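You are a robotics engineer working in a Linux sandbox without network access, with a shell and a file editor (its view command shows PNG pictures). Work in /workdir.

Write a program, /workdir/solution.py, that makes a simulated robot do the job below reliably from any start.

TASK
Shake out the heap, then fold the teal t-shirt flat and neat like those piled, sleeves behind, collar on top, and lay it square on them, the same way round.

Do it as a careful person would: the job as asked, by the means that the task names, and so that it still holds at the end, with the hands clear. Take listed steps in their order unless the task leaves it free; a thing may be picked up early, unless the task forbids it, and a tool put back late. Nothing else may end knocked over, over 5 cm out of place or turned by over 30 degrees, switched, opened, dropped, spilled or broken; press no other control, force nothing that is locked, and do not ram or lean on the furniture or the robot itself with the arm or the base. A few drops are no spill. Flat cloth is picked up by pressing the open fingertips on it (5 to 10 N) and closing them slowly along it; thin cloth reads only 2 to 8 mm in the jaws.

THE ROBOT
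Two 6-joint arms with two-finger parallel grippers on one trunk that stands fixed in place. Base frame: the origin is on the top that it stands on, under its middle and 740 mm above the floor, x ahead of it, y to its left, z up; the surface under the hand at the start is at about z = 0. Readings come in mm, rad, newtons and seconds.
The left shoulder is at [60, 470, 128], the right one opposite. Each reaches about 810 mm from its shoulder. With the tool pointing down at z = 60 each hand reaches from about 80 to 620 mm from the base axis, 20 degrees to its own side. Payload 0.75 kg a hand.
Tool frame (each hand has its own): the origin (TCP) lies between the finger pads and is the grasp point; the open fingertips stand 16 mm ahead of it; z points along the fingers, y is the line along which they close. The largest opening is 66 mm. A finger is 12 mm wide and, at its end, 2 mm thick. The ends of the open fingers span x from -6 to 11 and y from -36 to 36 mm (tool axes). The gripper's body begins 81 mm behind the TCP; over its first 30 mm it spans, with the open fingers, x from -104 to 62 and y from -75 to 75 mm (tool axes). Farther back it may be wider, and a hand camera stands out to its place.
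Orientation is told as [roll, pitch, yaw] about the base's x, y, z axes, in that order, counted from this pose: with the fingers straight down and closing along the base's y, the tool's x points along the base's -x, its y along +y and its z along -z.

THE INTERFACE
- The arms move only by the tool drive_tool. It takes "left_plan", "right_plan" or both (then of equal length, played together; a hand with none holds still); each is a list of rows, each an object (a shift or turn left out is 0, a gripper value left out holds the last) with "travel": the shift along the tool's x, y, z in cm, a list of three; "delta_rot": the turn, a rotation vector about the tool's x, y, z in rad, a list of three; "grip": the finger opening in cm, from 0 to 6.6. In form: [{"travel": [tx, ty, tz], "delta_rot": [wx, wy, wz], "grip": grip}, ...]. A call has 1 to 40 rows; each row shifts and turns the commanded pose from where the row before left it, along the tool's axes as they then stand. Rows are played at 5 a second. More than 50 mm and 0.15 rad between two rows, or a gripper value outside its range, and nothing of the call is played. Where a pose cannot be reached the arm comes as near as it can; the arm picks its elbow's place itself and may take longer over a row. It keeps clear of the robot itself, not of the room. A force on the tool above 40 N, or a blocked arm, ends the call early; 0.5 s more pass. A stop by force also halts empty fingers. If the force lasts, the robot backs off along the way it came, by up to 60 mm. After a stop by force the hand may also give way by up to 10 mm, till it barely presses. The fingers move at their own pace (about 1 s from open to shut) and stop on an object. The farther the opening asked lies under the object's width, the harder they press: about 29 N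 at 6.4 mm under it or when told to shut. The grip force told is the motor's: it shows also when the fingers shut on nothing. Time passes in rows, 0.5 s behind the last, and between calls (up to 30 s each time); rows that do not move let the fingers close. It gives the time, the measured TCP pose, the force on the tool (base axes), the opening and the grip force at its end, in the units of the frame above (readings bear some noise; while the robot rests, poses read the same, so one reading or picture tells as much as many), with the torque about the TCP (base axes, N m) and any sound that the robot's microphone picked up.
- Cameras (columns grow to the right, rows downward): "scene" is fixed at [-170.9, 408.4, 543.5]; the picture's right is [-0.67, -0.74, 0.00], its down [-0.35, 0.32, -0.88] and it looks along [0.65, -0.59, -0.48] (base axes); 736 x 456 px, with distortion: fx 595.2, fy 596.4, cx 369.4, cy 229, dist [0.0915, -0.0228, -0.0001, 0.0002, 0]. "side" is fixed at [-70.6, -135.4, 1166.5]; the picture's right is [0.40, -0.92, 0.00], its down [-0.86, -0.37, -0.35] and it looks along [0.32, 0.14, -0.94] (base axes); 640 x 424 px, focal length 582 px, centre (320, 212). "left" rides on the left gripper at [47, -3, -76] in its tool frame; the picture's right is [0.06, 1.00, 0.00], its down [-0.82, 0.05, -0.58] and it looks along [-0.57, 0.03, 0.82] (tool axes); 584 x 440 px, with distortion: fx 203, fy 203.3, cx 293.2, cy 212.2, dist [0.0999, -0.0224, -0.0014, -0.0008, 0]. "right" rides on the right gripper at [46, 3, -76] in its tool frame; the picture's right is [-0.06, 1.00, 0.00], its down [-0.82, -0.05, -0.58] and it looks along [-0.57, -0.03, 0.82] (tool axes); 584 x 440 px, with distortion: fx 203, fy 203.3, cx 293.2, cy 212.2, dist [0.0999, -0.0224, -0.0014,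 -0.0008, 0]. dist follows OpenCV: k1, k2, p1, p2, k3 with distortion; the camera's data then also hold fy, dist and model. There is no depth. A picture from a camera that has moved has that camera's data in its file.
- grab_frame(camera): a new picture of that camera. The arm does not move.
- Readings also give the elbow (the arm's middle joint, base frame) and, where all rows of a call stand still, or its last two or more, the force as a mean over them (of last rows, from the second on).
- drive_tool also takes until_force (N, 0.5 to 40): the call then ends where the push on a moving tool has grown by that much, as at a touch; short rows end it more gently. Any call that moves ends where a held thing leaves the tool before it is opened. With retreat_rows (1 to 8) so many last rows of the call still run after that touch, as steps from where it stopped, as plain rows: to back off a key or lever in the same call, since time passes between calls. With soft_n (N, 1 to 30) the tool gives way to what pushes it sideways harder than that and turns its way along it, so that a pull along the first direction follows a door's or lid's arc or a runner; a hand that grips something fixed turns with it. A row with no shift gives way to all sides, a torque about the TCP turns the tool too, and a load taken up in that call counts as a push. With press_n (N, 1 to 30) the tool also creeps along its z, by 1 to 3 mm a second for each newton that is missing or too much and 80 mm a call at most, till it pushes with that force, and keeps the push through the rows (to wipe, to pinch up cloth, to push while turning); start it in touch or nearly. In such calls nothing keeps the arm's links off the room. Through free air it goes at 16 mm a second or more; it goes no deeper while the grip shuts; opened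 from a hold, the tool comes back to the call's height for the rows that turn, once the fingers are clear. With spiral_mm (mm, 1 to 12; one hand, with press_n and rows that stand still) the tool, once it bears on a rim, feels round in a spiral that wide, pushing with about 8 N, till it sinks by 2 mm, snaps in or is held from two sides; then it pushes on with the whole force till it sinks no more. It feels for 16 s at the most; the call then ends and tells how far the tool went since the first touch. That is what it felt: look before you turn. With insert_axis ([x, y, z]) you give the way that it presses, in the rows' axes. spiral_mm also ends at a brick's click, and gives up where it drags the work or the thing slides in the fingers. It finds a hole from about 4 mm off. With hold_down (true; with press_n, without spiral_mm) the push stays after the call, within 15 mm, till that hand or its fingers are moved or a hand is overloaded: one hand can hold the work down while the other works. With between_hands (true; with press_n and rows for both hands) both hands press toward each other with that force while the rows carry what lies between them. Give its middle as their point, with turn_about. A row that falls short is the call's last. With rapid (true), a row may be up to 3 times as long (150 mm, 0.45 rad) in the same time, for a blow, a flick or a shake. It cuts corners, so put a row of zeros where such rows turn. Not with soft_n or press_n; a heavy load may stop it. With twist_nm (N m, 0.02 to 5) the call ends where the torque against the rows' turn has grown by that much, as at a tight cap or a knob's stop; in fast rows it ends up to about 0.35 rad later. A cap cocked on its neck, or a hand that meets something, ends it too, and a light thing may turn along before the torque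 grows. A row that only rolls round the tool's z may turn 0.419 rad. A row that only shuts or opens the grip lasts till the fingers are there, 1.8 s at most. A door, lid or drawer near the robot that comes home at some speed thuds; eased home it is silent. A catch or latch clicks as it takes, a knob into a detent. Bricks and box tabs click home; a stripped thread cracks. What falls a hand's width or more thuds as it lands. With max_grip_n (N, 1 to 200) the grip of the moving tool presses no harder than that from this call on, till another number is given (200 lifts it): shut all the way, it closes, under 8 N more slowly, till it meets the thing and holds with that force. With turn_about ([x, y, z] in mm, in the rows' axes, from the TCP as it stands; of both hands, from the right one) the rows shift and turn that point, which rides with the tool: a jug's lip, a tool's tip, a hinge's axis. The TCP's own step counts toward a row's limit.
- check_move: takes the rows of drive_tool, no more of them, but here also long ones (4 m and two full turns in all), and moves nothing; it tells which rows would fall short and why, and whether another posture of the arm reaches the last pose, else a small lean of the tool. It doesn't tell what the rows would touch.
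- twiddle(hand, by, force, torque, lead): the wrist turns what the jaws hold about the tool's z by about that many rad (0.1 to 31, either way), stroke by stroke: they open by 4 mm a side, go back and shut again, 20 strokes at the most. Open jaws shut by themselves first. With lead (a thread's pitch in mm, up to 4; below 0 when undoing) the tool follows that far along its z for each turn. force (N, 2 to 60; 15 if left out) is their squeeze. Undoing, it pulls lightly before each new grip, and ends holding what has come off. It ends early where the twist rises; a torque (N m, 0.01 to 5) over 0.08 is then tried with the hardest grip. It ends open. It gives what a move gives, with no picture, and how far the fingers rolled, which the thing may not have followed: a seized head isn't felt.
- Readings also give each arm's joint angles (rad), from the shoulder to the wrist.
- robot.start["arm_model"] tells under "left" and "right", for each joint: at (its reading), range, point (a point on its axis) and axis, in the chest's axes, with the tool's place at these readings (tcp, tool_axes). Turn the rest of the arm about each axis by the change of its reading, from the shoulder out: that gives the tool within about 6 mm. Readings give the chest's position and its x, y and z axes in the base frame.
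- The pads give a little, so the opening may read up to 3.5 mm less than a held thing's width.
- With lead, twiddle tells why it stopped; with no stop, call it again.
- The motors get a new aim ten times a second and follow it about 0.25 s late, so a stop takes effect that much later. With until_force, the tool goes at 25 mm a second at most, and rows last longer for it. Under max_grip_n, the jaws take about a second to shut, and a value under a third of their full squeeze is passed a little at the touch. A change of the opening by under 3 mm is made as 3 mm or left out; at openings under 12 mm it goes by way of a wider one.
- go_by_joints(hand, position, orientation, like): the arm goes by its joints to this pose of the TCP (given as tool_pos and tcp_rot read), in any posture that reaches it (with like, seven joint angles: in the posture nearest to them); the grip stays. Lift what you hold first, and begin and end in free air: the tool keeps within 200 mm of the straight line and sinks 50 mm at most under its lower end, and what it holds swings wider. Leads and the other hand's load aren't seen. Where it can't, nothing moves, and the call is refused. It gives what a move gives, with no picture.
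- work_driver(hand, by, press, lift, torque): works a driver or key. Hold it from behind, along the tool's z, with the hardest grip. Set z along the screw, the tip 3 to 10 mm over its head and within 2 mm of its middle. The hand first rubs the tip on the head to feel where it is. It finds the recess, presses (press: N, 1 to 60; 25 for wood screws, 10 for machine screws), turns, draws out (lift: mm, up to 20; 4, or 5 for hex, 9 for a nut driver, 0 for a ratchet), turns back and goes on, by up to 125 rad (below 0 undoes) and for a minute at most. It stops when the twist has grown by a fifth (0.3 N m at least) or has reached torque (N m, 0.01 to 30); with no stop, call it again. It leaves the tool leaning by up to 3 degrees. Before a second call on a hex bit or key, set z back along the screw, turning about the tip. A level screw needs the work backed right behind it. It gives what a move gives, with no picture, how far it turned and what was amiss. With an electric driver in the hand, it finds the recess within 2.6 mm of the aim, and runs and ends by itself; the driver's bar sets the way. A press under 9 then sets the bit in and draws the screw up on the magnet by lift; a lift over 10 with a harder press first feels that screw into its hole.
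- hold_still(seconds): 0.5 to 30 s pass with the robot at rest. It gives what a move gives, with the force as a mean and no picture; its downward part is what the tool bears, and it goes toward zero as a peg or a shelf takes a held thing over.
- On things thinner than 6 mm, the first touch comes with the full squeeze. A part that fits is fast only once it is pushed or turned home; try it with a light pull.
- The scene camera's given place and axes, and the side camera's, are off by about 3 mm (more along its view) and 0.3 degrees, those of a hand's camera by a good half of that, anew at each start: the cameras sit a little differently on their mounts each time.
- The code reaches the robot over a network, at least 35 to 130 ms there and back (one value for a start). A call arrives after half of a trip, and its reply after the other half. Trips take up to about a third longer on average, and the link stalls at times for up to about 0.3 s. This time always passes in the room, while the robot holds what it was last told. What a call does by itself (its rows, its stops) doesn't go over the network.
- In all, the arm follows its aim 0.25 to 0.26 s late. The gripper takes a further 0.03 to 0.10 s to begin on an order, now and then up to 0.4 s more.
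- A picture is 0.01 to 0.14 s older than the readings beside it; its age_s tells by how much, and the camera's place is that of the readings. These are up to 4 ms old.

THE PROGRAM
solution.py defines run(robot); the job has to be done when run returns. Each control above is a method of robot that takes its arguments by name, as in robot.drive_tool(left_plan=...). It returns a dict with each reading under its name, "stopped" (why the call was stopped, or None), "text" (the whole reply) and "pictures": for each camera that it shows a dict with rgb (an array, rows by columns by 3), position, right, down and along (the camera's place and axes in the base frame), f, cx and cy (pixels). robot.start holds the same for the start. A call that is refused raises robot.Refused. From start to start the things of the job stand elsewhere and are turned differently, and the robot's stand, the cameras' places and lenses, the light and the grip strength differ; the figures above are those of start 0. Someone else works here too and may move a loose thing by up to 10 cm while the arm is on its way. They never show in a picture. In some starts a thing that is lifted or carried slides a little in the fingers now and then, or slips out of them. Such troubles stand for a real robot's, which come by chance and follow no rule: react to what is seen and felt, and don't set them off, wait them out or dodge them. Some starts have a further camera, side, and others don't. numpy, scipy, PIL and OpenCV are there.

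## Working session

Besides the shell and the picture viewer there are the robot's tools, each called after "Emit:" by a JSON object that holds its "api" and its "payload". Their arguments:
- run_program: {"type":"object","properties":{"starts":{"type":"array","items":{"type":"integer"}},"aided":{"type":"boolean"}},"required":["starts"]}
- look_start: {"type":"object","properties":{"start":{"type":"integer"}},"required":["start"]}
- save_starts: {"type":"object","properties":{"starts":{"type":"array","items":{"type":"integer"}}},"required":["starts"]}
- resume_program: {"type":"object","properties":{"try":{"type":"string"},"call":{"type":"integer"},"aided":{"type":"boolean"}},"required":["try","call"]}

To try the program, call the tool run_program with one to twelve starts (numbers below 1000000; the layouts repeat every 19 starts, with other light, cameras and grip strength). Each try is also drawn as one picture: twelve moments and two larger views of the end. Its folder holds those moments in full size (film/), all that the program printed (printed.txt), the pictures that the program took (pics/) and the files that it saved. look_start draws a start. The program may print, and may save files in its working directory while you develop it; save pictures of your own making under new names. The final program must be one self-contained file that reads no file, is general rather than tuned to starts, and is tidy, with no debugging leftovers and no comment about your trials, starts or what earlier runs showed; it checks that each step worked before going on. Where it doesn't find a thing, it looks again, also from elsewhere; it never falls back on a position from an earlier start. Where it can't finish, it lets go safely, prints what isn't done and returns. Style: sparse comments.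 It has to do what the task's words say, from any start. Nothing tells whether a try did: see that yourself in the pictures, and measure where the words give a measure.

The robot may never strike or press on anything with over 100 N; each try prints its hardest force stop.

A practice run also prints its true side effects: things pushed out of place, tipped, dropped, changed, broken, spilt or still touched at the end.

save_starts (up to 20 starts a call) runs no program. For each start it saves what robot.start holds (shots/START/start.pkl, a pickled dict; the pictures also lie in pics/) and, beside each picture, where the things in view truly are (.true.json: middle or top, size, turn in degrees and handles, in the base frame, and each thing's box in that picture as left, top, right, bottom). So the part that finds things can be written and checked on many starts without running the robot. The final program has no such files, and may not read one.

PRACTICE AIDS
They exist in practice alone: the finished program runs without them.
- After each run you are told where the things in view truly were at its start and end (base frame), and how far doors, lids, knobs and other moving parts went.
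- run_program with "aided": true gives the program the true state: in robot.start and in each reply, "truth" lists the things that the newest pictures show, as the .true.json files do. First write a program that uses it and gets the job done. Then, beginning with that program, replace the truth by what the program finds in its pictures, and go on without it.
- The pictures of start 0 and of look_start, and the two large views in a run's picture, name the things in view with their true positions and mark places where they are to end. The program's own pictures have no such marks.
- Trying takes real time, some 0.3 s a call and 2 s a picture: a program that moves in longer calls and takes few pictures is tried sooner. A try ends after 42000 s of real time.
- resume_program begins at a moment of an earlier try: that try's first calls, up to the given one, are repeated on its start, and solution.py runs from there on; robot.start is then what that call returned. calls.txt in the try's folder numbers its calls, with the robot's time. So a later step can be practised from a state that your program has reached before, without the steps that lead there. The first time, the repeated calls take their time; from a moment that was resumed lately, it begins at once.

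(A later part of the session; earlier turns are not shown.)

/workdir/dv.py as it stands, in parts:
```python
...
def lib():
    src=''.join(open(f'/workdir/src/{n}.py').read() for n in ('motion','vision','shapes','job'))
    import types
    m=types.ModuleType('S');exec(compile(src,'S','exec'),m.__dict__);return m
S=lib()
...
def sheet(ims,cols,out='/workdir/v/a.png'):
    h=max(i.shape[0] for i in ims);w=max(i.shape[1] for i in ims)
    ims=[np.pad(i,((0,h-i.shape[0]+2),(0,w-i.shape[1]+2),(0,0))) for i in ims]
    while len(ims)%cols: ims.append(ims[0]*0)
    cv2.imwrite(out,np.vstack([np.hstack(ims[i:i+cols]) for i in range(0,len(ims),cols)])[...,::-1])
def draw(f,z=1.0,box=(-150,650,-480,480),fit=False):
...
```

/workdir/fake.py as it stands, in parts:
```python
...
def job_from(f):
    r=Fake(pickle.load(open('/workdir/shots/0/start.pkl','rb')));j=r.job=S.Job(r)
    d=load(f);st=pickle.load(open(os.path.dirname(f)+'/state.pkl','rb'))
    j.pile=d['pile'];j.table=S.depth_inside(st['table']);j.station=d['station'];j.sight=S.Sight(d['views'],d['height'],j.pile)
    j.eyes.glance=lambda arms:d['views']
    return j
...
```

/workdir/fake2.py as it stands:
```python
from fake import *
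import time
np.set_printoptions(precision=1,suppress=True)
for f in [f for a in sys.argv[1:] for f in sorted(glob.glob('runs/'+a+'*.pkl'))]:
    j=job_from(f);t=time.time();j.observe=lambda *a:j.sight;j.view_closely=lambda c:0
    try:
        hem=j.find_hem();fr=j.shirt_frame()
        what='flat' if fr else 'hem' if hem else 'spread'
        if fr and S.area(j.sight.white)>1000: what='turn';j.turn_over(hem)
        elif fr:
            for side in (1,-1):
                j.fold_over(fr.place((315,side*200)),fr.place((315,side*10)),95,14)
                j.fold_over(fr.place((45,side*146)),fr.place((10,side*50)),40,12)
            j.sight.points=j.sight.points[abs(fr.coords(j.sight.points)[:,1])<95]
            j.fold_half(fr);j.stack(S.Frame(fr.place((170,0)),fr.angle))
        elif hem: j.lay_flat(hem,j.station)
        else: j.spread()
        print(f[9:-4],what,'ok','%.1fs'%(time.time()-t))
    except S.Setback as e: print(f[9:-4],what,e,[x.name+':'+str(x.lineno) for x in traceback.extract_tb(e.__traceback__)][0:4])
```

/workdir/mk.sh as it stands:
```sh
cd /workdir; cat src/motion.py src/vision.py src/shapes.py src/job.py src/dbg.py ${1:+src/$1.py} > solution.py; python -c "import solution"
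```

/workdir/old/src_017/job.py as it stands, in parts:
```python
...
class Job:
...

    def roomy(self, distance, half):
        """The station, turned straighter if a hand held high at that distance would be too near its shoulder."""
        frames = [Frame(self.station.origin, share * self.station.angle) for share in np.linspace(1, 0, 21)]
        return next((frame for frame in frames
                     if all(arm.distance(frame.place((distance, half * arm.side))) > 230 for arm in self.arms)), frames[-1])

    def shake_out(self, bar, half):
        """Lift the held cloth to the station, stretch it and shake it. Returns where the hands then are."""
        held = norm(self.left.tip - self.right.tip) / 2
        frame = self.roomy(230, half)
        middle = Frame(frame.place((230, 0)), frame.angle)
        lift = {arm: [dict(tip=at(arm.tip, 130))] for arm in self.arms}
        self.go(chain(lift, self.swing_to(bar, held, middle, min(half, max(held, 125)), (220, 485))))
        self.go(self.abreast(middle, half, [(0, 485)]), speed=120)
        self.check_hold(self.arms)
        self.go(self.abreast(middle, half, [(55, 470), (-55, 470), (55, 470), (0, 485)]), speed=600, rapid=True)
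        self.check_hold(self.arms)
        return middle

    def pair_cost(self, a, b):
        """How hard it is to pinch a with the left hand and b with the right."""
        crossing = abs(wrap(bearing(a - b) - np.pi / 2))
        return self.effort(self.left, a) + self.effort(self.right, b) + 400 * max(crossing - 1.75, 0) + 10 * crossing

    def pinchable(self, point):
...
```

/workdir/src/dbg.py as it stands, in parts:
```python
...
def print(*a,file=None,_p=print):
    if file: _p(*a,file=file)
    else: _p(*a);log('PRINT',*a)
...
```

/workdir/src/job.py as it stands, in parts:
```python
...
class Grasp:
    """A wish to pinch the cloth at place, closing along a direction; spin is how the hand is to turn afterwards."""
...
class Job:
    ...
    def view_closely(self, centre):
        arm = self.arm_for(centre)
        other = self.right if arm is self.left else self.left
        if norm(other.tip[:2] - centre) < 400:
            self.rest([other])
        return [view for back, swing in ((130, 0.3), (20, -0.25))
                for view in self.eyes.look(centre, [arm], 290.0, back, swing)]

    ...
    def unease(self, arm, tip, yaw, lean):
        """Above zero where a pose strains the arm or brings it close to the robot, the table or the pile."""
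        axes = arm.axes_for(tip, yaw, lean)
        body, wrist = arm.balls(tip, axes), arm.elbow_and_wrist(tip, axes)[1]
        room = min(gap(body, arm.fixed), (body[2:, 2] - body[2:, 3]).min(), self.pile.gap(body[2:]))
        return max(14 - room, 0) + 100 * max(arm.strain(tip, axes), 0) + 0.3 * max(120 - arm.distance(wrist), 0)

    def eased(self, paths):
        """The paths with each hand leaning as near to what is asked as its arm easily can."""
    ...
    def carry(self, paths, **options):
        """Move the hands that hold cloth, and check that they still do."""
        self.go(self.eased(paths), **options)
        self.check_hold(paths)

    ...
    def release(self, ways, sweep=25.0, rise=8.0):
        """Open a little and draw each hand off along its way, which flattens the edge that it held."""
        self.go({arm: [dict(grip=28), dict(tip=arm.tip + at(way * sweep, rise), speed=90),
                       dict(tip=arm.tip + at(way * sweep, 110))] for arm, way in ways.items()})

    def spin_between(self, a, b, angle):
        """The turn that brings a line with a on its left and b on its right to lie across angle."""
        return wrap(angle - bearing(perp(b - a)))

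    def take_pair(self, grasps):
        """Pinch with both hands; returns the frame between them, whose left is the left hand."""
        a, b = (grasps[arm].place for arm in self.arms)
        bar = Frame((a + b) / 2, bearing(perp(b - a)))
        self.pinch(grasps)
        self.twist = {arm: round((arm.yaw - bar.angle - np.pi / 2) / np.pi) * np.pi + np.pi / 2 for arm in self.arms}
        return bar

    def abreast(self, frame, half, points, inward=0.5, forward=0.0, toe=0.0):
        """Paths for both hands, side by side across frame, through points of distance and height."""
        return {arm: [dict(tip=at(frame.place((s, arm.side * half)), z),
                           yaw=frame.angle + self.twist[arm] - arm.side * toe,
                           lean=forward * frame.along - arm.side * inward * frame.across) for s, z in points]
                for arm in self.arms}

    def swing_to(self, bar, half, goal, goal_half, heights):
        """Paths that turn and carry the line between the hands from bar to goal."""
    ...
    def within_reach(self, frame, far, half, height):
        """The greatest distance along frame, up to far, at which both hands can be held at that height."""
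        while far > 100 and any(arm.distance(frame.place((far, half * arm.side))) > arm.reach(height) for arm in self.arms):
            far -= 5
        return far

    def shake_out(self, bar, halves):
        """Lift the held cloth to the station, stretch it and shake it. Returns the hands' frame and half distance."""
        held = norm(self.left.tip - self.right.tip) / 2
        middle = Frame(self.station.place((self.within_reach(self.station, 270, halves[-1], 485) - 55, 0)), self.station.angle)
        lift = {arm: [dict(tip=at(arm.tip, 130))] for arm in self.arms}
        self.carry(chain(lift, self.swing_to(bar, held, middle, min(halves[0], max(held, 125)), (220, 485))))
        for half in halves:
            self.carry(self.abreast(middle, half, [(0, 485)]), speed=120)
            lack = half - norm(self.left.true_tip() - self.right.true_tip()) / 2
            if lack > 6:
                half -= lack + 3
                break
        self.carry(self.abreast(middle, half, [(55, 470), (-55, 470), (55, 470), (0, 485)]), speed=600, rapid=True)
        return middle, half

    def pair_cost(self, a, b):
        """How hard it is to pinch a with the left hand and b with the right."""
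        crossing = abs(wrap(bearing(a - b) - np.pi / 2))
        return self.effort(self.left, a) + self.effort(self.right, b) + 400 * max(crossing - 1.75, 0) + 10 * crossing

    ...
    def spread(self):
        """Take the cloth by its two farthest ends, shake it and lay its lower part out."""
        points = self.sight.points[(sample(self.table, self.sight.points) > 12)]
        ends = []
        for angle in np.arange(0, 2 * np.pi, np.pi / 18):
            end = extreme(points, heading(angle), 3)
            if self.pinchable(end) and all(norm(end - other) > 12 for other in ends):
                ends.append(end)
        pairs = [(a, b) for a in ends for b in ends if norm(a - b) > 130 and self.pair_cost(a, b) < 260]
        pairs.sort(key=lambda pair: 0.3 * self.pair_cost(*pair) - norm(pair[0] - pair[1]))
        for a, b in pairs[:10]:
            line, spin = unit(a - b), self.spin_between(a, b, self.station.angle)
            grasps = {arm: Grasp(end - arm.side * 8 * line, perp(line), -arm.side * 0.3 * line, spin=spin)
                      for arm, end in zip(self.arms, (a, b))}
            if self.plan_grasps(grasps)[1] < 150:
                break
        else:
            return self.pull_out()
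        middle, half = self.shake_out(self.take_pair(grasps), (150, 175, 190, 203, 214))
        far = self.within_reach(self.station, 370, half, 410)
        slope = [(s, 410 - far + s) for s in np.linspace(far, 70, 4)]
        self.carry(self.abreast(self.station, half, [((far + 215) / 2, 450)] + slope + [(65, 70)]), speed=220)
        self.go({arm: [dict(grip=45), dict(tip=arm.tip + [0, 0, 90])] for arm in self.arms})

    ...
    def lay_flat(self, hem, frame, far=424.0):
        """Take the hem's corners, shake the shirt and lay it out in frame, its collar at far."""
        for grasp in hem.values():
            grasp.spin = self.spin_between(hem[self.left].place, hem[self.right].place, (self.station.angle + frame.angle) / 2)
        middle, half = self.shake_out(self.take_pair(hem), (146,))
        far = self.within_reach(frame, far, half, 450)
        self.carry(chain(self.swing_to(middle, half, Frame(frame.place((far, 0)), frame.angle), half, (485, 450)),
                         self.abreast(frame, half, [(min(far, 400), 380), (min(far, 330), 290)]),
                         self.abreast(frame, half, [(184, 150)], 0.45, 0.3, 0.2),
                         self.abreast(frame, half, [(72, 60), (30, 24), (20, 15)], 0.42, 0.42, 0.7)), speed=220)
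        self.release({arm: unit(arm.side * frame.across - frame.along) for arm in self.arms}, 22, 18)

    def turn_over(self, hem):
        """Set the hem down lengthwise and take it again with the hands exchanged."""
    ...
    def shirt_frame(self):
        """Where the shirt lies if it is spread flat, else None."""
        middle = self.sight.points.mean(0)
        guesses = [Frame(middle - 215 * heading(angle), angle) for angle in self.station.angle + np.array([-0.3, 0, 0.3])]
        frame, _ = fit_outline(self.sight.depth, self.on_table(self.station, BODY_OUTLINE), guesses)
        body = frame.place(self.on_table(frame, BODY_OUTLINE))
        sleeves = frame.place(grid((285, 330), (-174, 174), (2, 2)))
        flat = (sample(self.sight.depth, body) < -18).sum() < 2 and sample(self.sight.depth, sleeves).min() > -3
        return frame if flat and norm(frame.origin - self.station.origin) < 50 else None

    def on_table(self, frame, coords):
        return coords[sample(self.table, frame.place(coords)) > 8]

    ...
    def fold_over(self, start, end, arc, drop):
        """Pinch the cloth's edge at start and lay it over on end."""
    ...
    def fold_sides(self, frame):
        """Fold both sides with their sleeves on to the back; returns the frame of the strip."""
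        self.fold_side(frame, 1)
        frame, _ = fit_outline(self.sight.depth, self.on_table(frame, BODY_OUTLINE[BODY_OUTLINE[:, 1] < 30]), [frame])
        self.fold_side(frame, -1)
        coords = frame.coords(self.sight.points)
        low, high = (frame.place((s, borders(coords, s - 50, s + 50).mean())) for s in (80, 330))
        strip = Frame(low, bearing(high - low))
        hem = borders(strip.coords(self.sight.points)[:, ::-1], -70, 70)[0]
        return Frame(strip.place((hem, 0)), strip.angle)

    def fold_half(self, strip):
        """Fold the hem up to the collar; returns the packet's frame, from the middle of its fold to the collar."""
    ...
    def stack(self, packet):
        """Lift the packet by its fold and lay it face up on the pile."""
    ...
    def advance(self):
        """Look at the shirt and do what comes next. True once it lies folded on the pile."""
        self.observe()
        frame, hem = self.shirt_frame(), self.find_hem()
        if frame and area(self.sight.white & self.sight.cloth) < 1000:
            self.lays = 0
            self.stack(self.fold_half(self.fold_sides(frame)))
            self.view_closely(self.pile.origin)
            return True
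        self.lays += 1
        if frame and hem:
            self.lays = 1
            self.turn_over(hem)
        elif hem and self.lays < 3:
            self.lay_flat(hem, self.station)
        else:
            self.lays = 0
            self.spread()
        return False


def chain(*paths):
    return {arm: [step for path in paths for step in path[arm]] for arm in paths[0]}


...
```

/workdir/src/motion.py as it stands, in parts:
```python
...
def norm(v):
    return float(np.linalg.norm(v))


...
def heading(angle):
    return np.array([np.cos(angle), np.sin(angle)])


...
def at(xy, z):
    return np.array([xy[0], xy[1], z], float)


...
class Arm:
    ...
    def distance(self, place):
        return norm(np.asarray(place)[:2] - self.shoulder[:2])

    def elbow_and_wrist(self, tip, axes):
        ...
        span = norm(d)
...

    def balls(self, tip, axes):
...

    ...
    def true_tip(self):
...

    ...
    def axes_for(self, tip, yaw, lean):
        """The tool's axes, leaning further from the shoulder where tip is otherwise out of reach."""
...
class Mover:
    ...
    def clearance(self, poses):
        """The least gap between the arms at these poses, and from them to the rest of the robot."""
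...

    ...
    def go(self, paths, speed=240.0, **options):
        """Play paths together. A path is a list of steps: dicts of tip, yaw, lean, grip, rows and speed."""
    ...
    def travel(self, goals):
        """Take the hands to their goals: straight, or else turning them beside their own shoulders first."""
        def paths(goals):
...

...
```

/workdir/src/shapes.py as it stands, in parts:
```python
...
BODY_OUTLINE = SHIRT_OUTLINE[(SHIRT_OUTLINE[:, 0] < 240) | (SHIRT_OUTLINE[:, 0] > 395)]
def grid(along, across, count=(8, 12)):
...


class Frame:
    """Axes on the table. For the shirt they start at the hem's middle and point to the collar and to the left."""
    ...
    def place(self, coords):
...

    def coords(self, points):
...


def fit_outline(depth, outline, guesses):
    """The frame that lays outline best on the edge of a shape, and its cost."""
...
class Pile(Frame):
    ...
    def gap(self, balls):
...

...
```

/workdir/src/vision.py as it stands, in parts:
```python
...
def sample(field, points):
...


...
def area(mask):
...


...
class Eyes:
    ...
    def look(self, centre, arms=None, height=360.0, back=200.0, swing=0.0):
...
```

```bash
cd /workdir; cat > t1.py <<'E'
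from fake import *
np.set_printoptions(precision=2,suppress=True,linewidth=200)
for f in ('13','3','6'):
    j=job_from(f'runs/017_start{f}/03_look.pkl');e=j.eased
    def spy(p):
        r=e(p);a=j.right
        if a in r:
            for st in r[a]:
                ax=a.axes_for(st['tip'],st.get('yaw',a.yaw),st['lean']);w=a.elbow_and_wrist(st['tip'],ax)[1]
                print('  ',st['tip'].round(),st['lean'],'d %.0f wrist'%a.distance(st['tip']),(w-a.shoulder).round(),'un %.0f'%j.unease(a,st['tip'],st.get('yaw',a.yaw),st['lean']))
        print('--')
        return r
    j.eased=spy
    try: j.spread()
    except S.Setback as x: print(f,x)
for f in sorted(glob.glob('runs/017_start*/0[567]_look.pkl')):
    j=job_from(f);s=j.sight
    if S.area(s.cloth)<115000: continue
    m=s.points.mean(0)
    g=[S.Frame(m-215*S.heading(a),a) for a in j.station.angle+np.array([-.3,0,.3])]
    fr,c=S.fit_outline(s.depth,j.on_table(j.station,S.BODY_OUTLINE),g)
    b=j.on_table(fr,S.BODY_OUTLINE);d=S.sample(s.depth,fr.place(b))
    print(f[9:-9],'A %.0f'%S.area(s.cloth),'cost %.1f'%c,'worst',b[d.argmin()].round(),'%.0f'%d.min(),(d<-18).sum(),'sl',S.sample(s.depth,fr.place(S.grid((285,330),(-174,174),(2,2)))).round(),'off',j.station.coords(fr.origin).round(),'%.0f'%np.degrees(fr.angle-j.station.angle),bool(j.shirt_frame()))
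E
python t1.py
```

```text
   [ 149. -177.  130.] [0.03 0.3 ] d 307 wrist [ 82. 230. 208.] un 0
   [ 147. -222.  352.] [0.11 0.38] d 262 wrist [ 64. 168. 423.] un 0
   [ 146. -258.  485.] [0.31 0.39] d 228 wrist [ 21. 129. 546.] un 0
--
   [ 130. -278.  485.] [0.31 0.39] d 205 wrist [  5. 104. 543.] un 5
--
   [ 115. -298.  485.] [0.31 0.39] d 181 wrist [-12.  75. 537.] un 13
--
   [ 106. -309.  485.] [0.31 0.39] d 167 wrist [-23.  49. 528.] un 20
--
   [  98. -320.  485.] [0.16 0.39] d 155 wrist [ -1.  42. 539.] un 23
--
   [  91. -328.  485.] [0.16 0.54] d 145 wrist [ -2.  29. 538.] un 27
--
   [ 134. -362.  470.] [0.16 0.24] d 131 wrist [ 12.  16. 527.] un 30
   [  48. -294.  470.] [0.31 0.39] d 176 wrist [-62.  45. 506.] un 13
   [ 134. -362.  470.] [0.16 0.24] d 131 wrist [ 12.  16. 527.] un 30
   [  91. -328.  485.] [0.16 0.54] d 145 wrist [ -2.  29. 538.] un 27
--
   [ 152. -376.  450.] [0.31 0.39] d 131 wrist [ 27.  13. 511.] un 27
   [ 212. -424.  410.] [0.31 0.39] d 159 wrist [ 85. -36. 470.] un 8
   [ 134. -362.  310.] [ 0.31 -0.06] d 131 wrist [  8. 120. 387.] un 0
   [  55. -300.  210.] [0.31 0.24] d 170 wrist [-70. 119. 281.] un 0
   [ -23. -238.  110.] [0.31 0.39] d 246 wrist [-147.  151.  171.] un 0
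   [ -27. -235.   70.] [0.31 0.39] d 250 wrist [-151.  154.  131.] un 0
--
13 no smooth way for the arm
   [ 216. -203.  130.] [0.08 0.29] d 310 wrist [139. 206. 208.] un 0
   [ 183. -232.  352.] [0.17 0.36] d 268 wrist [ 88. 162. 423.] un 0
   [ 151. -253.  485.] [0.35 0.35] d 235 wrist [ 17. 139. 544.] un 0
--
   [ 133. -271.  485.] [0.35 0.35] d 212 wrist [ -2. 115. 541.] un 1
--
   [ 116. -289.  485.] [0.35 0.35] d 190 wrist [-21.  86. 535.] un 9
--
   [ 105. -299.  485.] [0.35 0.35] d 177 wrist [-31.  62. 527.] un 15
--
   [  96. -309.  485.] [0.2  0.35] d 165 wrist [-12.  53. 537.] un 20
--
   [  88. -316.  485.] [0.2  0.35] d 156 wrist [-19.  32. 529.] un 25
--
   [ 127. -355.  470.] [0.2  0.35] d 133 wrist [ 12.  20. 528.] un 29
   [  49. -277.  470.] [0.35 0.35] d 193 wrist [-72.  77. 514.] un 4
   [ 127. -355.  470.] [0.2  0.35] d 133 wrist [ 12.  20. 528.] un 29
   [  88. -316.  485.] [0.2  0.35] d 156 wrist [-19.  32. 529.] un 25
--
   [ 143. -371.  450.] [0.35 0.35] d 129 wrist [ 10.  26. 511.] un 28
   [ 198. -426.  410.] [0.2 0.2] d 145 wrist [ 77.  -3. 483.] un 13
   [ 127. -355.  310.] [0.05 0.05] d 133 wrist [ 56. 103. 397.] un 1
   [  56. -285.  210.] [0.35 0.35] d 186 wrist [-77. 112. 271.] un 0
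   [ -14. -214.  110.] [0.35 0.35] d 267 wrist [-148.  183.  171.] un 0
   [ -18. -210.   70.] [0.35 0.35] d 271 wrist [-151.  187.  131.] un 0
--
3 no smooth way for the arm
   [ 147. -190.  130.] [0.08 0.29] d 294 wrist [ 69. 219. 208.] un 0
   [ 143. -277.  485.] [0.28 0.41] d 210 wrist [ 25. 106. 546.] un 3
--
   [ 129. -298.  485.] [0.28 0.41] d 185 wrist [ 10.  80. 542.] un 12
--
   [ 115. -319.  485.] [0.28 0.41] d 161 wrist [ -7.  47. 535.] un 22
--
   [ 107. -331.  485.] [0.13 0.41] d 146 wrist [ 12.  29. 540.] un 26
--
   [ 100. -342.  485.] [0.28 0.41] d 134 wrist [ -4.  -9. 196.] un 33
--
6 no smooth way for the arm
start0/05 A 137432 cost 8.0 worst [434. -51.] -24 4 sl [23. 43. 14. 28.] off [-11.   4.] 2 False
start0/06 A 140920 cost 4.2 worst [434. -51.] -13 0 sl [24. 21. 22. 25.] off [-12.   4.] 1 True
start0/07 A 138412 cost 6.4 worst [434. -51.] -22 3 sl [30. 23. 16. 25.] off [-14. -14.] 4 False
start10/05 A 135572 cost 10.1 worst [434. -51.] -29 10 sl [18. 38. 25. 35.] off [-4.  2.] -3 False
start10/06 A 139916 cost 8.7 worst [430. -61.] -28 5 sl [22. 23. 14. 37.] off [-12.   0.] -0 False
start10/07 A 140036 cost 6.2 worst [434. -51.] -19 1 sl [24. 20.  9. 34.] off [-12.   7.] 1 True
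start11/05 A 133848 cost 10.1 worst [430. -61.] -30 12 sl [27. 24. 18. 31.] off [-14. -10.] 2 False
start11/06 A 139972 cost 5.8 worst [434. -51.] -18 0 sl [24. 26. 18. 31.] off [-16.   5.] -1 True
start13/05 A 127868 cost 5.8 worst [397. 139.] -20 2 sl [-5.  5. 12. 12.] off [-13.   3.] 2 False
start13/06 A 132412 cost 2.0 worst [397. 139.] -10 0 sl [ 6. 24. 22. 29.] off [ -8. -10.] 4 True
start13/07 A 130188 cost 5.1 worst [397. 139.] -19 2 sl [ 7. 26.  3. 31.] off [-11.  -3.] 1 False
start14/07 A 135780 cost 7.6 worst [434. -51.] -23 6 sl [11. 34. 11. 30.] off [-17.  -1.] 1 False
start15/05 A 137728 cost 14.1 worst [   2. -157.] -59 18 sl [26. 39. 31. 40.] off [-44.  -5.] -8 False
start15/06 A 128356 cost 21.3 worst [   2. -157.] -77 33 sl [ 1. -5. 39. 35.] off [-5. 14.] -15 False
start15/07 A 132124 cost 19.0 worst [   2. -157.] -66 26 sl [ 5.  3. 33. 38.] off [-33.  21.] -14 False
start4/06 A 137204 cost 12.4 worst [   2. -157.] -32 4 sl [23. 35. 33. 33.] off [-28.  23.] -5 False
start4/07 A 135756 cost 6.7 worst [434. -51.] -19 1 sl [16. 25.  1. 13.] off [-12.  14.] 0 True
start5/05 A 133052 cost 7.4 worst [434. -51.] -23 5 sl [ 3. 10. 11. 24.] off [-15.   3.] 3 False
start5/06 A 137832 cost 8.7 worst [430. -61.] -24 5 sl [-1. 10. 24. 33.] off [-15.   8.] 0 False
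start5/07 A 135284 cost 12.0 worst [430. -61.] -41 13 sl [ 1. 11. 26. 32.] off [-8. -2.] 1 False
start9/05 A 130872 cost 24.1 worst [434.  51.] -67 29 sl [44.  9. 32. 13.] off [-14. -15.] -0 False
start9/06 A 139052 cost 12.5 worst [   2. -157.] -44 16 sl [28. 20. 29. 25.] off [-37.  10.] -5 False
start9/07 A 136620 cost 15.1 worst [   2. -157.] -43 23 sl [20. 14. 32. 41.] off [-19.   9.] -12 False
```

```bash
cd /workdir; cat > ed.py <<'E'
class Ed:
    def __init__(s,p): s.p='/workdir/src/'+p+'.py';s.s=open(s.p).read()
    def rep(s,a,b,n=1):
        assert a in s.s,a
        s.s=s.s.replace(a,b,n);s.save()
    def between(s,a,b,new):
        i=s.s.index(a);j=s.s.index(b,i);s.s=s.s[:i]+new+s.s[j:];s.save()
    def save(s): open(s.p,'w').write(s.s)
E
python - <<'E'
from ed import Ed
e=Ed('job')
e.between('''    def shake_out''','''    def pair_cost''','''    def roomy(self, distance, half):
        """The station, turned straighter if a hand held high at that distance would be too near its shoulder."""
        frames = [Frame(self.station.origin, share * self.station.angle) for share in np.linspace(1, 0, 21)]
        return next((frame for frame in frames
                     if all(arm.distance(frame.place((distance, half * arm.side))) > 215 for arm in self.arms)), frames[-1])

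    def shake_out(self, bar, halves, height):
        """Lift the held cloth to the station, stretch it and shake it. Returns the hands' frame and half distance."""
        held = norm(self.left.tip - self.right.tip) / 2
        frame = self.roomy(270, halves[-1])
        middle = Frame(frame.place((220, 0)), frame.angle)
        lift = {arm: [dict(tip=at(arm.tip, 130))] for arm in self.arms}
        self.carry(chain(lift, self.swing_to(bar, held, middle, min(halves[0], max(held, 125)), (220, height))))
        for half in halves:
            self.carry(self.abreast(middle, half, [(0, height)]), speed=120)
            lack = half - norm(self.left.true_tip() - self.right.true_tip()) / 2
            if lack > 6:
                half -= lack + 3
                break
        shakes = [(55, height - 15), (-55, height - 15), (55, height - 15), (0, height)]
        self.carry(self.abreast(middle, half, shakes), speed=600, rapid=True)
        return middle, half

''')
e.between('''        middle, half = self.shake_out(self.take_pair(grasps)''','''        self.go({arm: [dict(grip=45), dict(tip=arm.tip + [0, 0, 90])] for arm in self.arms})''',
'''        middle, half = self.shake_out(self.take_pair(grasps), (150, 175, 190, 203, 214), 440)
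        half = min(half, 200 if abs(self.station.angle) < 0.35 else 180)
        frame = self.roomy(300, half)
        far = self.within_reach(frame, 370, half, 410)
        slope = [(s, 410 - far + s) for s in np.linspace(far, 70, 4)]
        self.carry(self.abreast(frame, half, [((far + 220) / 2, 435)] + slope + [(65, 70)]), speed=220)
''')
e.rep("self.shake_out(self.take_pair(hem), (146,))","self.shake_out(self.take_pair(hem), (146,), 485)")
e.between('''        self.go({arm: [dict(grip=28), dict(tip=arm.tip + at(way''','''    def spin_between''','''        def paths(sweep):
            return {arm: [dict(grip=28)] + self.eased({arm: [dict(tip=arm.tip + at(way * sweep, rise), speed=90),
                                                             dict(tip=arm.tip + at(way * sweep, 110))]})[arm]
                    for arm, way in ways.items()}

        try:
            self.go(paths(sweep))
        except NoWay:
            self.go(paths(0.0))

''')
e.between('''        frame, _ = fit_outline(self.sight.depth, self.on_table(self.station''','''    def on_table''','''        frame, _ = fit_outline(self.sight.depth, BODY_OUTLINE[BODY_OUTLINE[:, 0] < 240], guesses)
        body = self.on_table(frame, BODY_OUTLINE)
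        missing = -sample(self.sight.depth, frame.place(body)) > np.where(body[:, 0] < 240, 16, 32)
        sleeves = sample(self.sight.depth, frame.place(grid((285, 330), (-174, 174), (2, 2))))
        flat = missing.sum() < 2 and sleeves.min() > -3
        return frame if flat and norm(frame.origin - self.station.origin) < 50 else None

''')
e.rep("self.on_table(frame, BODY_OUTLINE[BODY_OUTLINE[:, 1] < 30]), [frame])","BODY_OUTLINE[(BODY_OUTLINE < (240, 30)).all(1)], [frame])")
e.between('''        if frame and area(self.sight.white''','''        elif hem and self.lays''','''        face_up = area(self.sight.white & self.sight.cloth) > 1000
        if frame and not face_up:
            self.lays = 0
            self.stack(self.fold_half(self.fold_sides(frame)))
            self.view_closely(self.pile.origin)
            return True
        self.lays += 1
        if hem and face_up and area(self.sight.cloth) > 100000 and self.station.coords(hem[self.left].place)[0] < 120:
            self.lays = 1
            self.turn_over(hem)
''')
E
./mk.sh; sed -i 's/if fr and S.area(j.sight.white)>1000/if hem and S.area(j.sight.cloth)>1e5 and S.area(j.sight.white)>1000/' fake2.py; python fake2.py '017_start*/0[3567]_look'
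```

```text
start0/03_look spread ok 0.7s
start0/05_look flat ok 4.7s
start0/06_look flat ok 2.9s
start0/07_look flat an arm would touch the robot ['<module>:15', 'fold_half:1275', 'take_pair:1066', 'pinch:1003']
start1/03_look spread ok 0.7s
start1/05_look hem ok 0.7s
start1/06_look hem ok 0.8s
start1/07_look hem ok 0.7s
start10/03_look spread ok 0.7s
start10/05_look flat ok 2.6s
start10/06_look flat ok 2.7s
start10/07_look flat ok 2.5s
start11/03_look spread ok 0.6s
start11/05_look flat ok 2.4s
start11/06_look flat ok 2.5s
start11/07_look hem ok 0.6s
start13/03_look spread ok 0.6s
start13/05_look hem ok 0.7s
start13/06_look flat ok 2.8s
start13/07_look flat ok 2.9s
start14/03_look spread ok 0.7s
start14/05_look hem ok 0.7s
start14/06_look hem ok 0.7s
start14/07_look flat ok 2.5s
start15/03_look spread ok 0.7s
start15/05_look turn ok 1.4s
start15/06_look turn ok 1.3s
start15/07_look turn ok 1.3s
start3/03_look spread ok 0.7s
start3/05_look hem ok 0.7s
start3/06_look hem ok 0.6s
start3/07_look hem ok 0.6s
start4/03_look spread ok 0.7s
start4/05_look hem ok 0.9s
start4/06_look turn no room for a hand ['<module>:9', 'turn_over:1209', 'lay_flat:1190', 'take_pair:1066']
start4/07_look turn no room for a hand ['<module>:9', 'turn_over:1209', 'lay_flat:1190', 'take_pair:1066']
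start5/03_look spread ok 0.7s
start5/05_look flat ok 2.6s
start5/06_look flat an arm would touch the robot ['<module>:15', 'fold_half:1275', 'take_pair:1066', 'pinch:1003']
start5/07_look hem ok 0.6s
start6/03_look spread ok 0.7s
start6/05_look hem ok 0.7s
start6/06_look hem ok 0.8s
start6/07_look hem ok 1.2s
start9/03_look spread ok 0.7s
start9/05_look turn ok 1.4s
start9/06_look turn no room for a hand ['<module>:9', 'turn_over:1204', 'lay_flat:1190', 'take_pair:1066']
start9/07_look turn ok 1.3s
```

```bash
cd /workdir; cat > t1.py <<'E'
from fake import *
np.set_printoptions(precision=2,suppress=True,linewidth=200)
for f in ('0/07','5/06'):
    j=job_from(f'runs/017_start{f}_look.pkl');j.observe=lambda *a:j.sight
    fr=j.shirt_frame();print(fr.origin,fr.angle)
    j.sight.points=j.sight.points[abs(fr.coords(j.sight.points)[:,1])<95]
    pg=j.plan_grasps
    def spy(g):
        r=pg(g);print([x.place for x in g.values()],r[1],list(r[0].values()))
        for z in (0,40,135): print(z,[round(j.mover.clearance({a:(S.at(g[a].place,z),a.axes_for(S.at(g[a].place,z),r[0][a]['yaw'],r[0][a]['lean'])) for a in arms})) for arms in ([j.left],[j.right],j.arms)])
        return r
    j.plan_grasps=spy
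    try: j.fold_half(fr)
    except S.Setback as x: print(f,x,[(a.tip,a.yaw,a.lean) for a in j.arms])
E
python t1.py
```

```text
[52.06  5.71] -0.1937688765716925
[array([70.83, 73.84]), array([ 44.38, -64.65])] 2.7203193349776917 [{'yaw': np.float64(-1.7645652033665888), 'lean': array([-0.1 , -0.49]), 'grip': 45.0}, {'yaw': np.float64(1.3770274502232043), 'lean': array([0.1 , 0.49]), 'grip': 45.0}]
0 [43, 20, 20]
40 [44, 21, 21]
135 [43, 20, 20]
[48.89  9.67] -0.09431439207617709
[array([62.32, 79.23]), array([ 47.76, -60.69])] 1.3467714551473413 [{'yaw': np.float64(-1.6651107188710736), 'lean': array([-0.05, -0.5 ]), 'grip': 45.0}, {'yaw': np.float64(1.4764819347187195), 'lean': array([0.05, 0.5 ]), 'grip': 45.0}]
0 [41, 19, 19]
40 [42, 20, 20]
135 [42, 19, 19]
```

```bash
cd /workdir; cat >> t1.py <<'E'
    cl=j.mover.clearance
    def sp(p):
        r=cl(p)
        if r<3: print('  ',round(r),[(a.name,v[0].round(),v[1][:,2],round(S.gap(a.balls(*v),a.fixed))) for a,v in p.items()])
        return r
    j.plan_grasps=pg
    g={a:S.Grasp(fr.place((4,70*a.side)),fr.along,-0.5*a.side*fr.across,leeway=.3) for a in j.arms};pl,_=pg(g)
    j.mover.clearance=sp
    try: j.mover.travel({a:dict(pl[a],tip=S.at(g[a].place,135)) for a in j.arms})
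    except S.Setback as x: print(x)
E
python t1.py | grep -v "^[0-9]"
```

```text
[52.06  5.71] -0.1937688765716925
[array([70.83, 73.84]), array([ 44.38, -64.65])] 2.7203193349776917 [{'yaw': np.float64(-1.7645652033665888), 'lean': array([-0.1 , -0.49]), 'grip': 45.0}, {'yaw': np.float64(1.3770274502232043), 'lean': array([0.1 , 0.49]), 'grip': 45.0}]
[48.89  9.67] -0.09431439207617709
[array([62.32, 79.23]), array([ 47.76, -60.69])] 1.3467714551473413 [{'yaw': np.float64(-1.6651107188710736), 'lean': array([-0.05, -0.5 ]), 'grip': 45.0}, {'yaw': np.float64(1.4764819347187195), 'lean': array([0.05, 0.5 ]), 'grip': 45.0}]
```

```bash
cd /workdir; python t1.py | grep "/0" | cut -c1-300; cat > t2.py <<'E'
from fake import *
np.set_printoptions(precision=2,suppress=True,linewidth=200)
for f in ('0/07','5/06'):
    j=job_from(f'runs/017_start{f}_look.pkl');j.observe=lambda *a:j.sight
    fr=j.shirt_frame()
    for side in (1,-1):
        j.fold_over(fr.place((315,side*200)),fr.place((315,side*10)),95,14)
        j.fold_over(fr.place((45,side*146)),fr.place((10,side*50)),40,12)
    print([(a.tip,a.yaw,a.lean) for a in j.arms])
    j.eyes.look(fr.place((220,0)))
    j.sight.points=j.sight.points[abs(fr.coords(j.sight.points)[:,1])<95]
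    try: j.fold_half(fr);print('ok')
    except S.Setback as x: print(f,x)
E
python t2.py
```

```text
[(array([ 52.24, -45.28, 126.06]), np.float64(-2.9857544063710844), array([-0.22,  0.11])), (array([ 290., -410.,  300.]), np.float64(0.0), array([0., 0.]))]
ok
[(array([ 54.14, -41.05, 126.06]), np.float64(-2.886299921875569), array([-0.17,  0.12])), (array([ 290., -410.,  300.]), np.float64(0.0), array([0., 0.]))]
ok
```

```bash
cd /workdir; python - <<'E'
from ed import Ed
e=Ed('job')
e.rep("arm.distance((0, 0)) - 100)","arm.distance((0, 0)) - 10)")
E
./mk.sh; python t2.py
```

```text
[(array([290., 410., 300.]), np.float64(0.0), array([0., 0.])), (array([ 52.24, -45.28, 126.06]), np.float64(0.1558382472187092), array([-0.37, -0.19]))]
ok
[(array([290., 410., 300.]), np.float64(0.0), array([0., 0.])), (array([ 54.14, -41.05, 126.06]), np.float64(0.2552927317142246), array([-0.47, -0.48]))]
ok
```

Emit:
{"api": "run_program", "payload": {"starts": [0,1,3,4,5,6,9,10,11,13,14,15]}}

```text
start 0: the program ran to its end; ended at 255 s after 176 calls; force stops 0; side effects: none; picture: runs/018_start0/film.png
truly, at the start (base frame, mm): teal t-shirt middle [247.0, 31.0, 32.0], its own corners (two of the hem, then the upper outer ends) [[301.0, -27.0, 1.0], [249.0, 23.0, 1.0], [292.0, 132.0, 1.0], [223.0, -60.0, 1.0]], the middle of its top edge [212.0, 110.0, 5.0], 21% lying open; folded teal t-shirt middle [506.0, 256.0, 31.0], turned 69.0 degrees; folded teal t-shirt middle [508.0, 253.0, 10.0], turned 67.0 degrees
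truly, at the end (base frame, mm): teal t-shirt middle [192.0, -5.0, 10.0], its own corners (two of the hem, then the upper outer ends) [[28.0, -197.0, 2.0], [228.0, -98.0, 2.0], [168.0, 228.0, 6.0], [319.0, -118.0, 7.0]], the middle of its top edge [271.0, 127.0, 2.0], 48% lying open; folded teal t-shirt middle [506.0, 256.0, 31.0], turned 69.0 degrees; folded teal t-shirt middle [508.0, 253.0, 10.0], turned 67.0 degrees

start 1: the program ran to its end; ended at 370 s after 258 calls; force stops 0; side effects: none; picture: runs/018_start1/film.png
truly, at the start (base frame, mm): teal t-shirt middle [254.0, -69.0, 32.0], its own corners (two of the hem, then the upper outer ends) [[315.0, -119.0, 1.0], [256.0, -76.0, 1.0], [284.0, 37.0, 1.0], [242.0, -163.0, 1.0]], the middle of its top edge [207.0, 4.0, 5.0], 20% lying open; folded teal t-shirt middle [520.0, 136.0, 31.0], turned 43.0 degrees; folded teal t-shirt middle [521.0, 134.0, 10.0], turned 41.0 degrees
truly, at the end (base frame, mm): teal t-shirt middle [161.0, -107.0, 15.0], its own corners (two of the hem, then the upper outer ends) [[279.0, -100.0, 10.0], [254.0, 101.0, 2.0], [331.0, -124.0, 9.0], [22.0, -234.0, 10.0]], the middle of its top edge [104.0, -243.0, 2.0], 48% lying open; folded teal t-shirt middle [520.0, 136.0, 31.0], turned 43.0 degrees
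a side is not folded

start 3: the program ran to its end; ended at 144 s after 102 calls; force stops 0; side effects: none; picture: runs/018_start3/film.png
truly, at the start (base frame, mm): teal t-shirt middle [241.0, -95.0, 32.0], its own corners (two of the hem, then the upper outer ends) [[298.0, -150.0, 1.0], [243.0, -103.0, 1.0], [279.0, 8.0, 1.0], [222.0, -188.0, 1.0]], the middle of its top edge [200.0, -19.0, 5.0], 21% lying open
truly, at the end (base frame, mm): teal t-shirt middle [221.0, -86.0, 11.0], its own corners (two of the hem, then the upper outer ends) [[280.0, -306.0, 2.0], [440.0, -43.0, 13.0], [250.0, 147.0, 10.0], [16.0, -223.0, 18.0]], the middle of its top edge [202.0, -61.0, 2.0], 63% lying open; folded teal t-shirt middle [422.0, 89.0, 31.0], turned 20.0 degrees
no room for a hand
no room for a hand
no room for a hand
no room for a hand

start 4: the program ran to its end; ended at 239 s after 148 calls; force stops 1, the hardest at 40 N; side effects: none; picture: runs/018_start4/film.png
truly, at the start (base frame, mm): teal t-shirt middle [248.0, -155.0, 32.0], its own corners (two of the hem, then the upper outer ends) [[174.0, -127.0, 1.0], [244.0, -149.0, 1.0], [254.0, -265.0, 1.0], [229.0, -62.0, 1.0]], the middle of its top edge [316.0, -209.0, 5.0], 20% lying open; folded teal t-shirt middle [301.0, -481.0, 31.0], turned -92.0 degrees; folded teal t-shirt middle [299.0, -481.0, 10.0], turned -95.0 degrees
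truly, at the end (base frame, mm): teal t-shirt middle [254.0, 23.0, 6.0], its own corners (two of the hem, then the upper outer ends) [[144.0, -184.0, 20.0], [145.0, 111.0, 16.0], [334.0, 193.0, 12.0], [422.0, -151.0, 16.0]], the middle of its top edge [425.0, 92.0, 2.0], 76% lying open; folded teal t-shirt middle [301.0, -481.0, 31.0], turned -92.0 degrees; folded teal t-shirt middle [299.0, -481.0, 10.0], turned -95.0 degrees
the hem is not seen
stopped in row 3 (left hand): the force on the tool passed its limit at 40 N (the readings are from after the stop)

start 5: the program ran to its end; ended at 254 s after 167 calls; force stops 0; side effects: none; picture: runs/018_start5/film.png
truly, at the start (base frame, mm): teal t-shirt middle [288.0, -16.0, 32.0], its own corners (two of the hem, then the upper outer ends) [[359.0, 21.0, 1.0], [296.0, -16.0, 1.0], [203.0, 54.0, 1.0], [369.0, -64.0, 1.0]], the middle of its top edge [202.0, -29.0, 5.0], 21% lying open; folded teal t-shirt middle [273.0, 273.0, 31.0], turned 104.0 degrees; folded teal t-shirt middle [274.0, 264.0, 10.0], turned 102.0 degrees
truly, at the end (base frame, mm): teal t-shirt middle [160.0, 4.0, 12.0], its own corners (two of the hem, then the upper outer ends) [[74.0, -250.0, 4.0], [228.0, -130.0, 4.0], [169.0, 98.0, 22.0], [303.0, -32.0, 9.0]], the middle of its top edge [169.0, 185.0, 2.0], 44% lying open; folded teal t-shirt middle [273.0, 273.0, 31.0], turned 104.0 degrees; folded teal t-shirt middle [274.0, 264.0, 10.0], turned 102.0 degrees
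stopped in row 4 (left hand): the arm was blocked (arm near the robot's body)

start 6: the program ran to its end; ended at 272 s after 200 calls; force stops 0; side effects: none; picture: runs/018_start6/film.png
truly, at the start (base frame, mm): teal t-shirt middle [168.0, -85.0, 32.0], its own corners (two of the hem, then the upper outer ends) [[228.0, -137.0, 1.0], [171.0, -93.0, 1.0], [201.0, 20.0, 1.0], [154.0, -179.0, 1.0]], the middle of its top edge [124.0, -11.0, 5.0], 21% lying open; folded teal t-shirt middle [308.0, 139.0, 31.0], turned 28.0 degrees; folded teal t-shirt middle [306.0, 134.0, 10.0], turned 25.0 degrees
truly, at the end (base frame, mm): teal t-shirt middle [148.0, -110.0, 14.0], its own corners (two of the hem, then the upper outer ends) [[186.0, -287.0, 2.0], [321.0, -17.0, 3.0], [169.0, 74.0, 16.0], [-15.0, -272.0, 15.0]], the middle of its top edge [203.0, -149.0, 6.0], 45% lying open; folded teal t-shirt middle [309.0, 139.0, 31.0], turned 27.0 degrees; folded teal t-shirt middle [307.0, 135.0, 10.0], turned 25.0 degrees
a hand has no cloth

start 9: the program ran to its end; ended at 292 s after 202 calls; force stops 1, the hardest at 50 N; side effects: none; picture: runs/018_start9/film.png
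truly, at the start (base frame, mm): teal t-shirt middle [280.0, 44.0, 32.0], its own corners (two of the hem, then the upper outer ends) [[307.0, 118.0, 1.0], [286.0, 49.0, 1.0], [170.0, 37.0, 1.0], [372.0, 64.0, 1.0]], the middle of its top edge [226.0, -24.0, 5.0], 20% lying open; folded teal t-shirt middle [50.0, 224.0, 31.0], turned 145.0 degrees; folded teal t-shirt middle [57.0, 218.0, 10.0], turned 143.0 degrees
truly, at the end (base frame, mm): teal t-shirt middle [217.0, -89.0, 11.0], its own corners (two of the hem, then the upper outer ends) [[300.0, -20.0, 2.0], [126.0, 164.0, 3.0], [407.0, -8.0, 8.0], [160.0, -272.0, 19.0]], the middle of its top edge [280.0, -233.0, 2.0], 56% lying open; folded teal t-shirt middle [45.0, 228.0, 31.0], turned 143.0 degrees; folded teal t-shirt middle [56.0, 219.0, 10.0], turned 142.0 degrees
stopped in row 1 (right hand): the force on the tool passed its limit at 50 N (the readings are from after the stop)

start 10: the program ran to its end; ended at 231 s after 154 calls; force stops 0; side effects: none; picture: runs/018_start10/film.png
truly, at the start (base frame, mm): teal t-shirt middle [248.0, 14.0, 32.0], its own corners (two of the hem, then the upper outer ends) [[325.0, -2.0, 1.0], [253.0, 8.0, 1.0], [225.0, 122.0, 1.0], [282.0, -74.0, 1.0]], the middle of its top edge [172.0, 57.0, 5.0], 20% lying open; folded teal t-shirt middle [359.0, 337.0, 31.0], turned 98.0 degrees; folded teal t-shirt middle [359.0, 329.0, 10.0], turned 95.0 degrees
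truly, at the end (base frame, mm): teal t-shirt middle [211.0, -28.0, 14.0], its own corners (two of the hem, then the upper outer ends) [[236.0, -16.0, 2.0], [90.0, 129.0, 1.0], [372.0, 81.0, 8.0], [85.0, -202.0, 1.0]], the middle of its top edge [267.0, -148.0, 2.0], 43% lying open; folded teal t-shirt middle [359.0, 337.0, 31.0], turned 98.0 degrees; folded teal t-shirt middle [359.0, 329.0, 10.0], turned 95.0 degrees

start 11: the program ran to its end; ended at 250 s after 166 calls; force stops 0; side effects: none; picture: runs/018_start11/film.png
truly, at the start (base frame, mm): teal t-shirt middle [275.0, 33.0, 32.0], its own corners (two of the hem, then the upper outer ends) [[353.0, 46.0, 1.0], [282.0, 30.0, 1.0], [216.0, 127.0, 1.0], [337.0, -38.0, 1.0]], the middle of its top edge [189.0, 48.0, 5.0], 20% lying open; folded teal t-shirt middle [368.0, 384.0, 31.0], turned 110.0 degrees; folded teal t-shirt middle [370.0, 380.0, 10.0], turned 108.0 degrees
truly, at the end (base frame, mm): teal t-shirt middle [229.0, -10.0, 10.0], its own corners (two of the hem, then the upper outer ends) [[157.0, -266.0, 3.0], [244.0, -64.0, 1.0], [99.0, 193.0, 13.0], [334.0, -124.0, 1.0]], the middle of its top edge [321.0, 122.0, 2.0], 50% lying open; folded teal t-shirt middle [368.0, 384.0, 31.0], turned 110.0 degrees; folded teal t-shirt middle [370.0, 380.0, 10.0], turned 108.0 degrees

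start 13: the program ran to its end; ended at 303 s after 220 calls; force stops 1, the hardest at 49 N; side effects: none; picture: runs/018_start13/film.png
truly, at the start (base frame, mm): teal t-shirt middle [150.0, -70.0, 32.0], its own corners (two of the hem, then the upper outer ends) [[215.0, -116.0, 1.0], [153.0, -78.0, 1.0], [173.0, 37.0, 1.0], [145.0, -165.0, 1.0]], the middle of its top edge [99.0, -1.0, 5.0], 20% lying open
truly, at the end (base frame, mm): teal t-shirt middle [151.0, -49.0, 11.0], its own corners (two of the hem, then the upper outer ends) [[259.0, -34.0, 15.0], [181.0, 84.0, 27.0], [358.0, -28.0, 8.0], [4.0, -229.0, 15.0]], the middle of its top edge [175.0, -200.0, 5.0], 54% lying open; folded teal t-shirt middle [334.0, 122.0, 31.0], turned 58.0 degrees; folded teal t-shirt middle [328.0, 114.0, 10.0], turned 56.0 degrees
a hand has no cloth
stopped in row 3 (right hand): the force on the tool passed its limit at 49 N (the readings are from after the stop)

start 14: the program ran to its end; ended at 251 s after 176 calls; force stops 0; side effects: none; picture: runs/018_start14/film.png
truly, at the start (base frame, mm): teal t-shirt middle [254.0, 26.0, 32.0], its own corners (two of the hem, then the upper outer ends) [[333.0, 31.0, 1.0], [261.0, 22.0, 1.0], [204.0, 124.0, 1.0], [310.0, -51.0, 1.0]], the middle of its top edge [170.0, 47.0, 5.0], 21% lying open; folded teal t-shirt middle [344.0, 372.0, 31.0], turned 74.0 degrees; folded teal t-shirt middle [346.0, 369.0, 10.0], turned 71.0 degrees
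truly, at the end (base frame, mm): teal t-shirt middle [221.0, -36.0, 7.0], its own corners (two of the hem, then the upper outer ends) [[369.0, -189.0, 4.0], [384.0, 109.0, 2.0], [156.0, 208.0, 8.0], [142.0, -276.0, 6.0]], the middle of its top edge [244.0, -36.0, 20.0], 61% lying open; folded teal t-shirt middle [344.0, 372.0, 31.0], turned 74.0 degrees; folded teal t-shirt middle [346.0, 369.0, 10.0], turned 71.0 degrees
an arm would touch the robot

start 15: the program ran to its end; ended at 285 s after 183 calls; force stops 0; side effects: none; picture: runs/018_start15/film.png
truly, at the start (base frame, mm): teal t-shirt middle [223.0, 113.0, 32.0], its own corners (two of the hem, then the upper outer ends) [[263.0, 182.0, 1.0], [230.0, 117.0, 1.0], [114.0, 126.0, 1.0], [318.0, 117.0, 1.0]], the middle of its top edge [158.0, 56.0, 5.0], 21% lying open
truly, at the end (base frame, mm): teal t-shirt middle [176.0, -98.0, 21.0], its own corners (two of the hem, then the upper outer ends) [[293.0, -70.0, 3.0], [140.0, 164.0, 4.0], [267.0, -157.0, 4.0], [204.0, -133.0, 6.0]], the middle of its top edge [123.0, -232.0, 50.0], 32% lying open
the hem is not seen
```

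```bash
cd /workdir; head -1 runs/018_start0/log.txt; cat > seq.py <<'E'
"""one row per try: all looks, small.  seq.py RUN zoom starts..."""
from dv import *
from multiprocessing import Pool
run,z=sys.argv[1],float(sys.argv[2]);N=int(os.environ.get('N',9));F=int(os.environ.get('F',1));fit=int(os.environ.get('FIT',290))
def one(f):
    return draw(f,z,fit=fit) if f else np.zeros((4,4,3),np.uint8)
fs=[]
for s in sys.argv[3:]:
    g=sorted(glob.glob(f'runs/{run}_start{s}/*_look.pkl'));g=g[F:F+N] if F>=0 else g[-N:];fs+=g+[None]*(N-len(g))
sheet(Pool(2).map(one,fs),N)
E
N=8 python seq.py 018 0.66 0 1 3 5 6 10 11 13 14
```

```text
cwd /workdir/runs/018_start0
```

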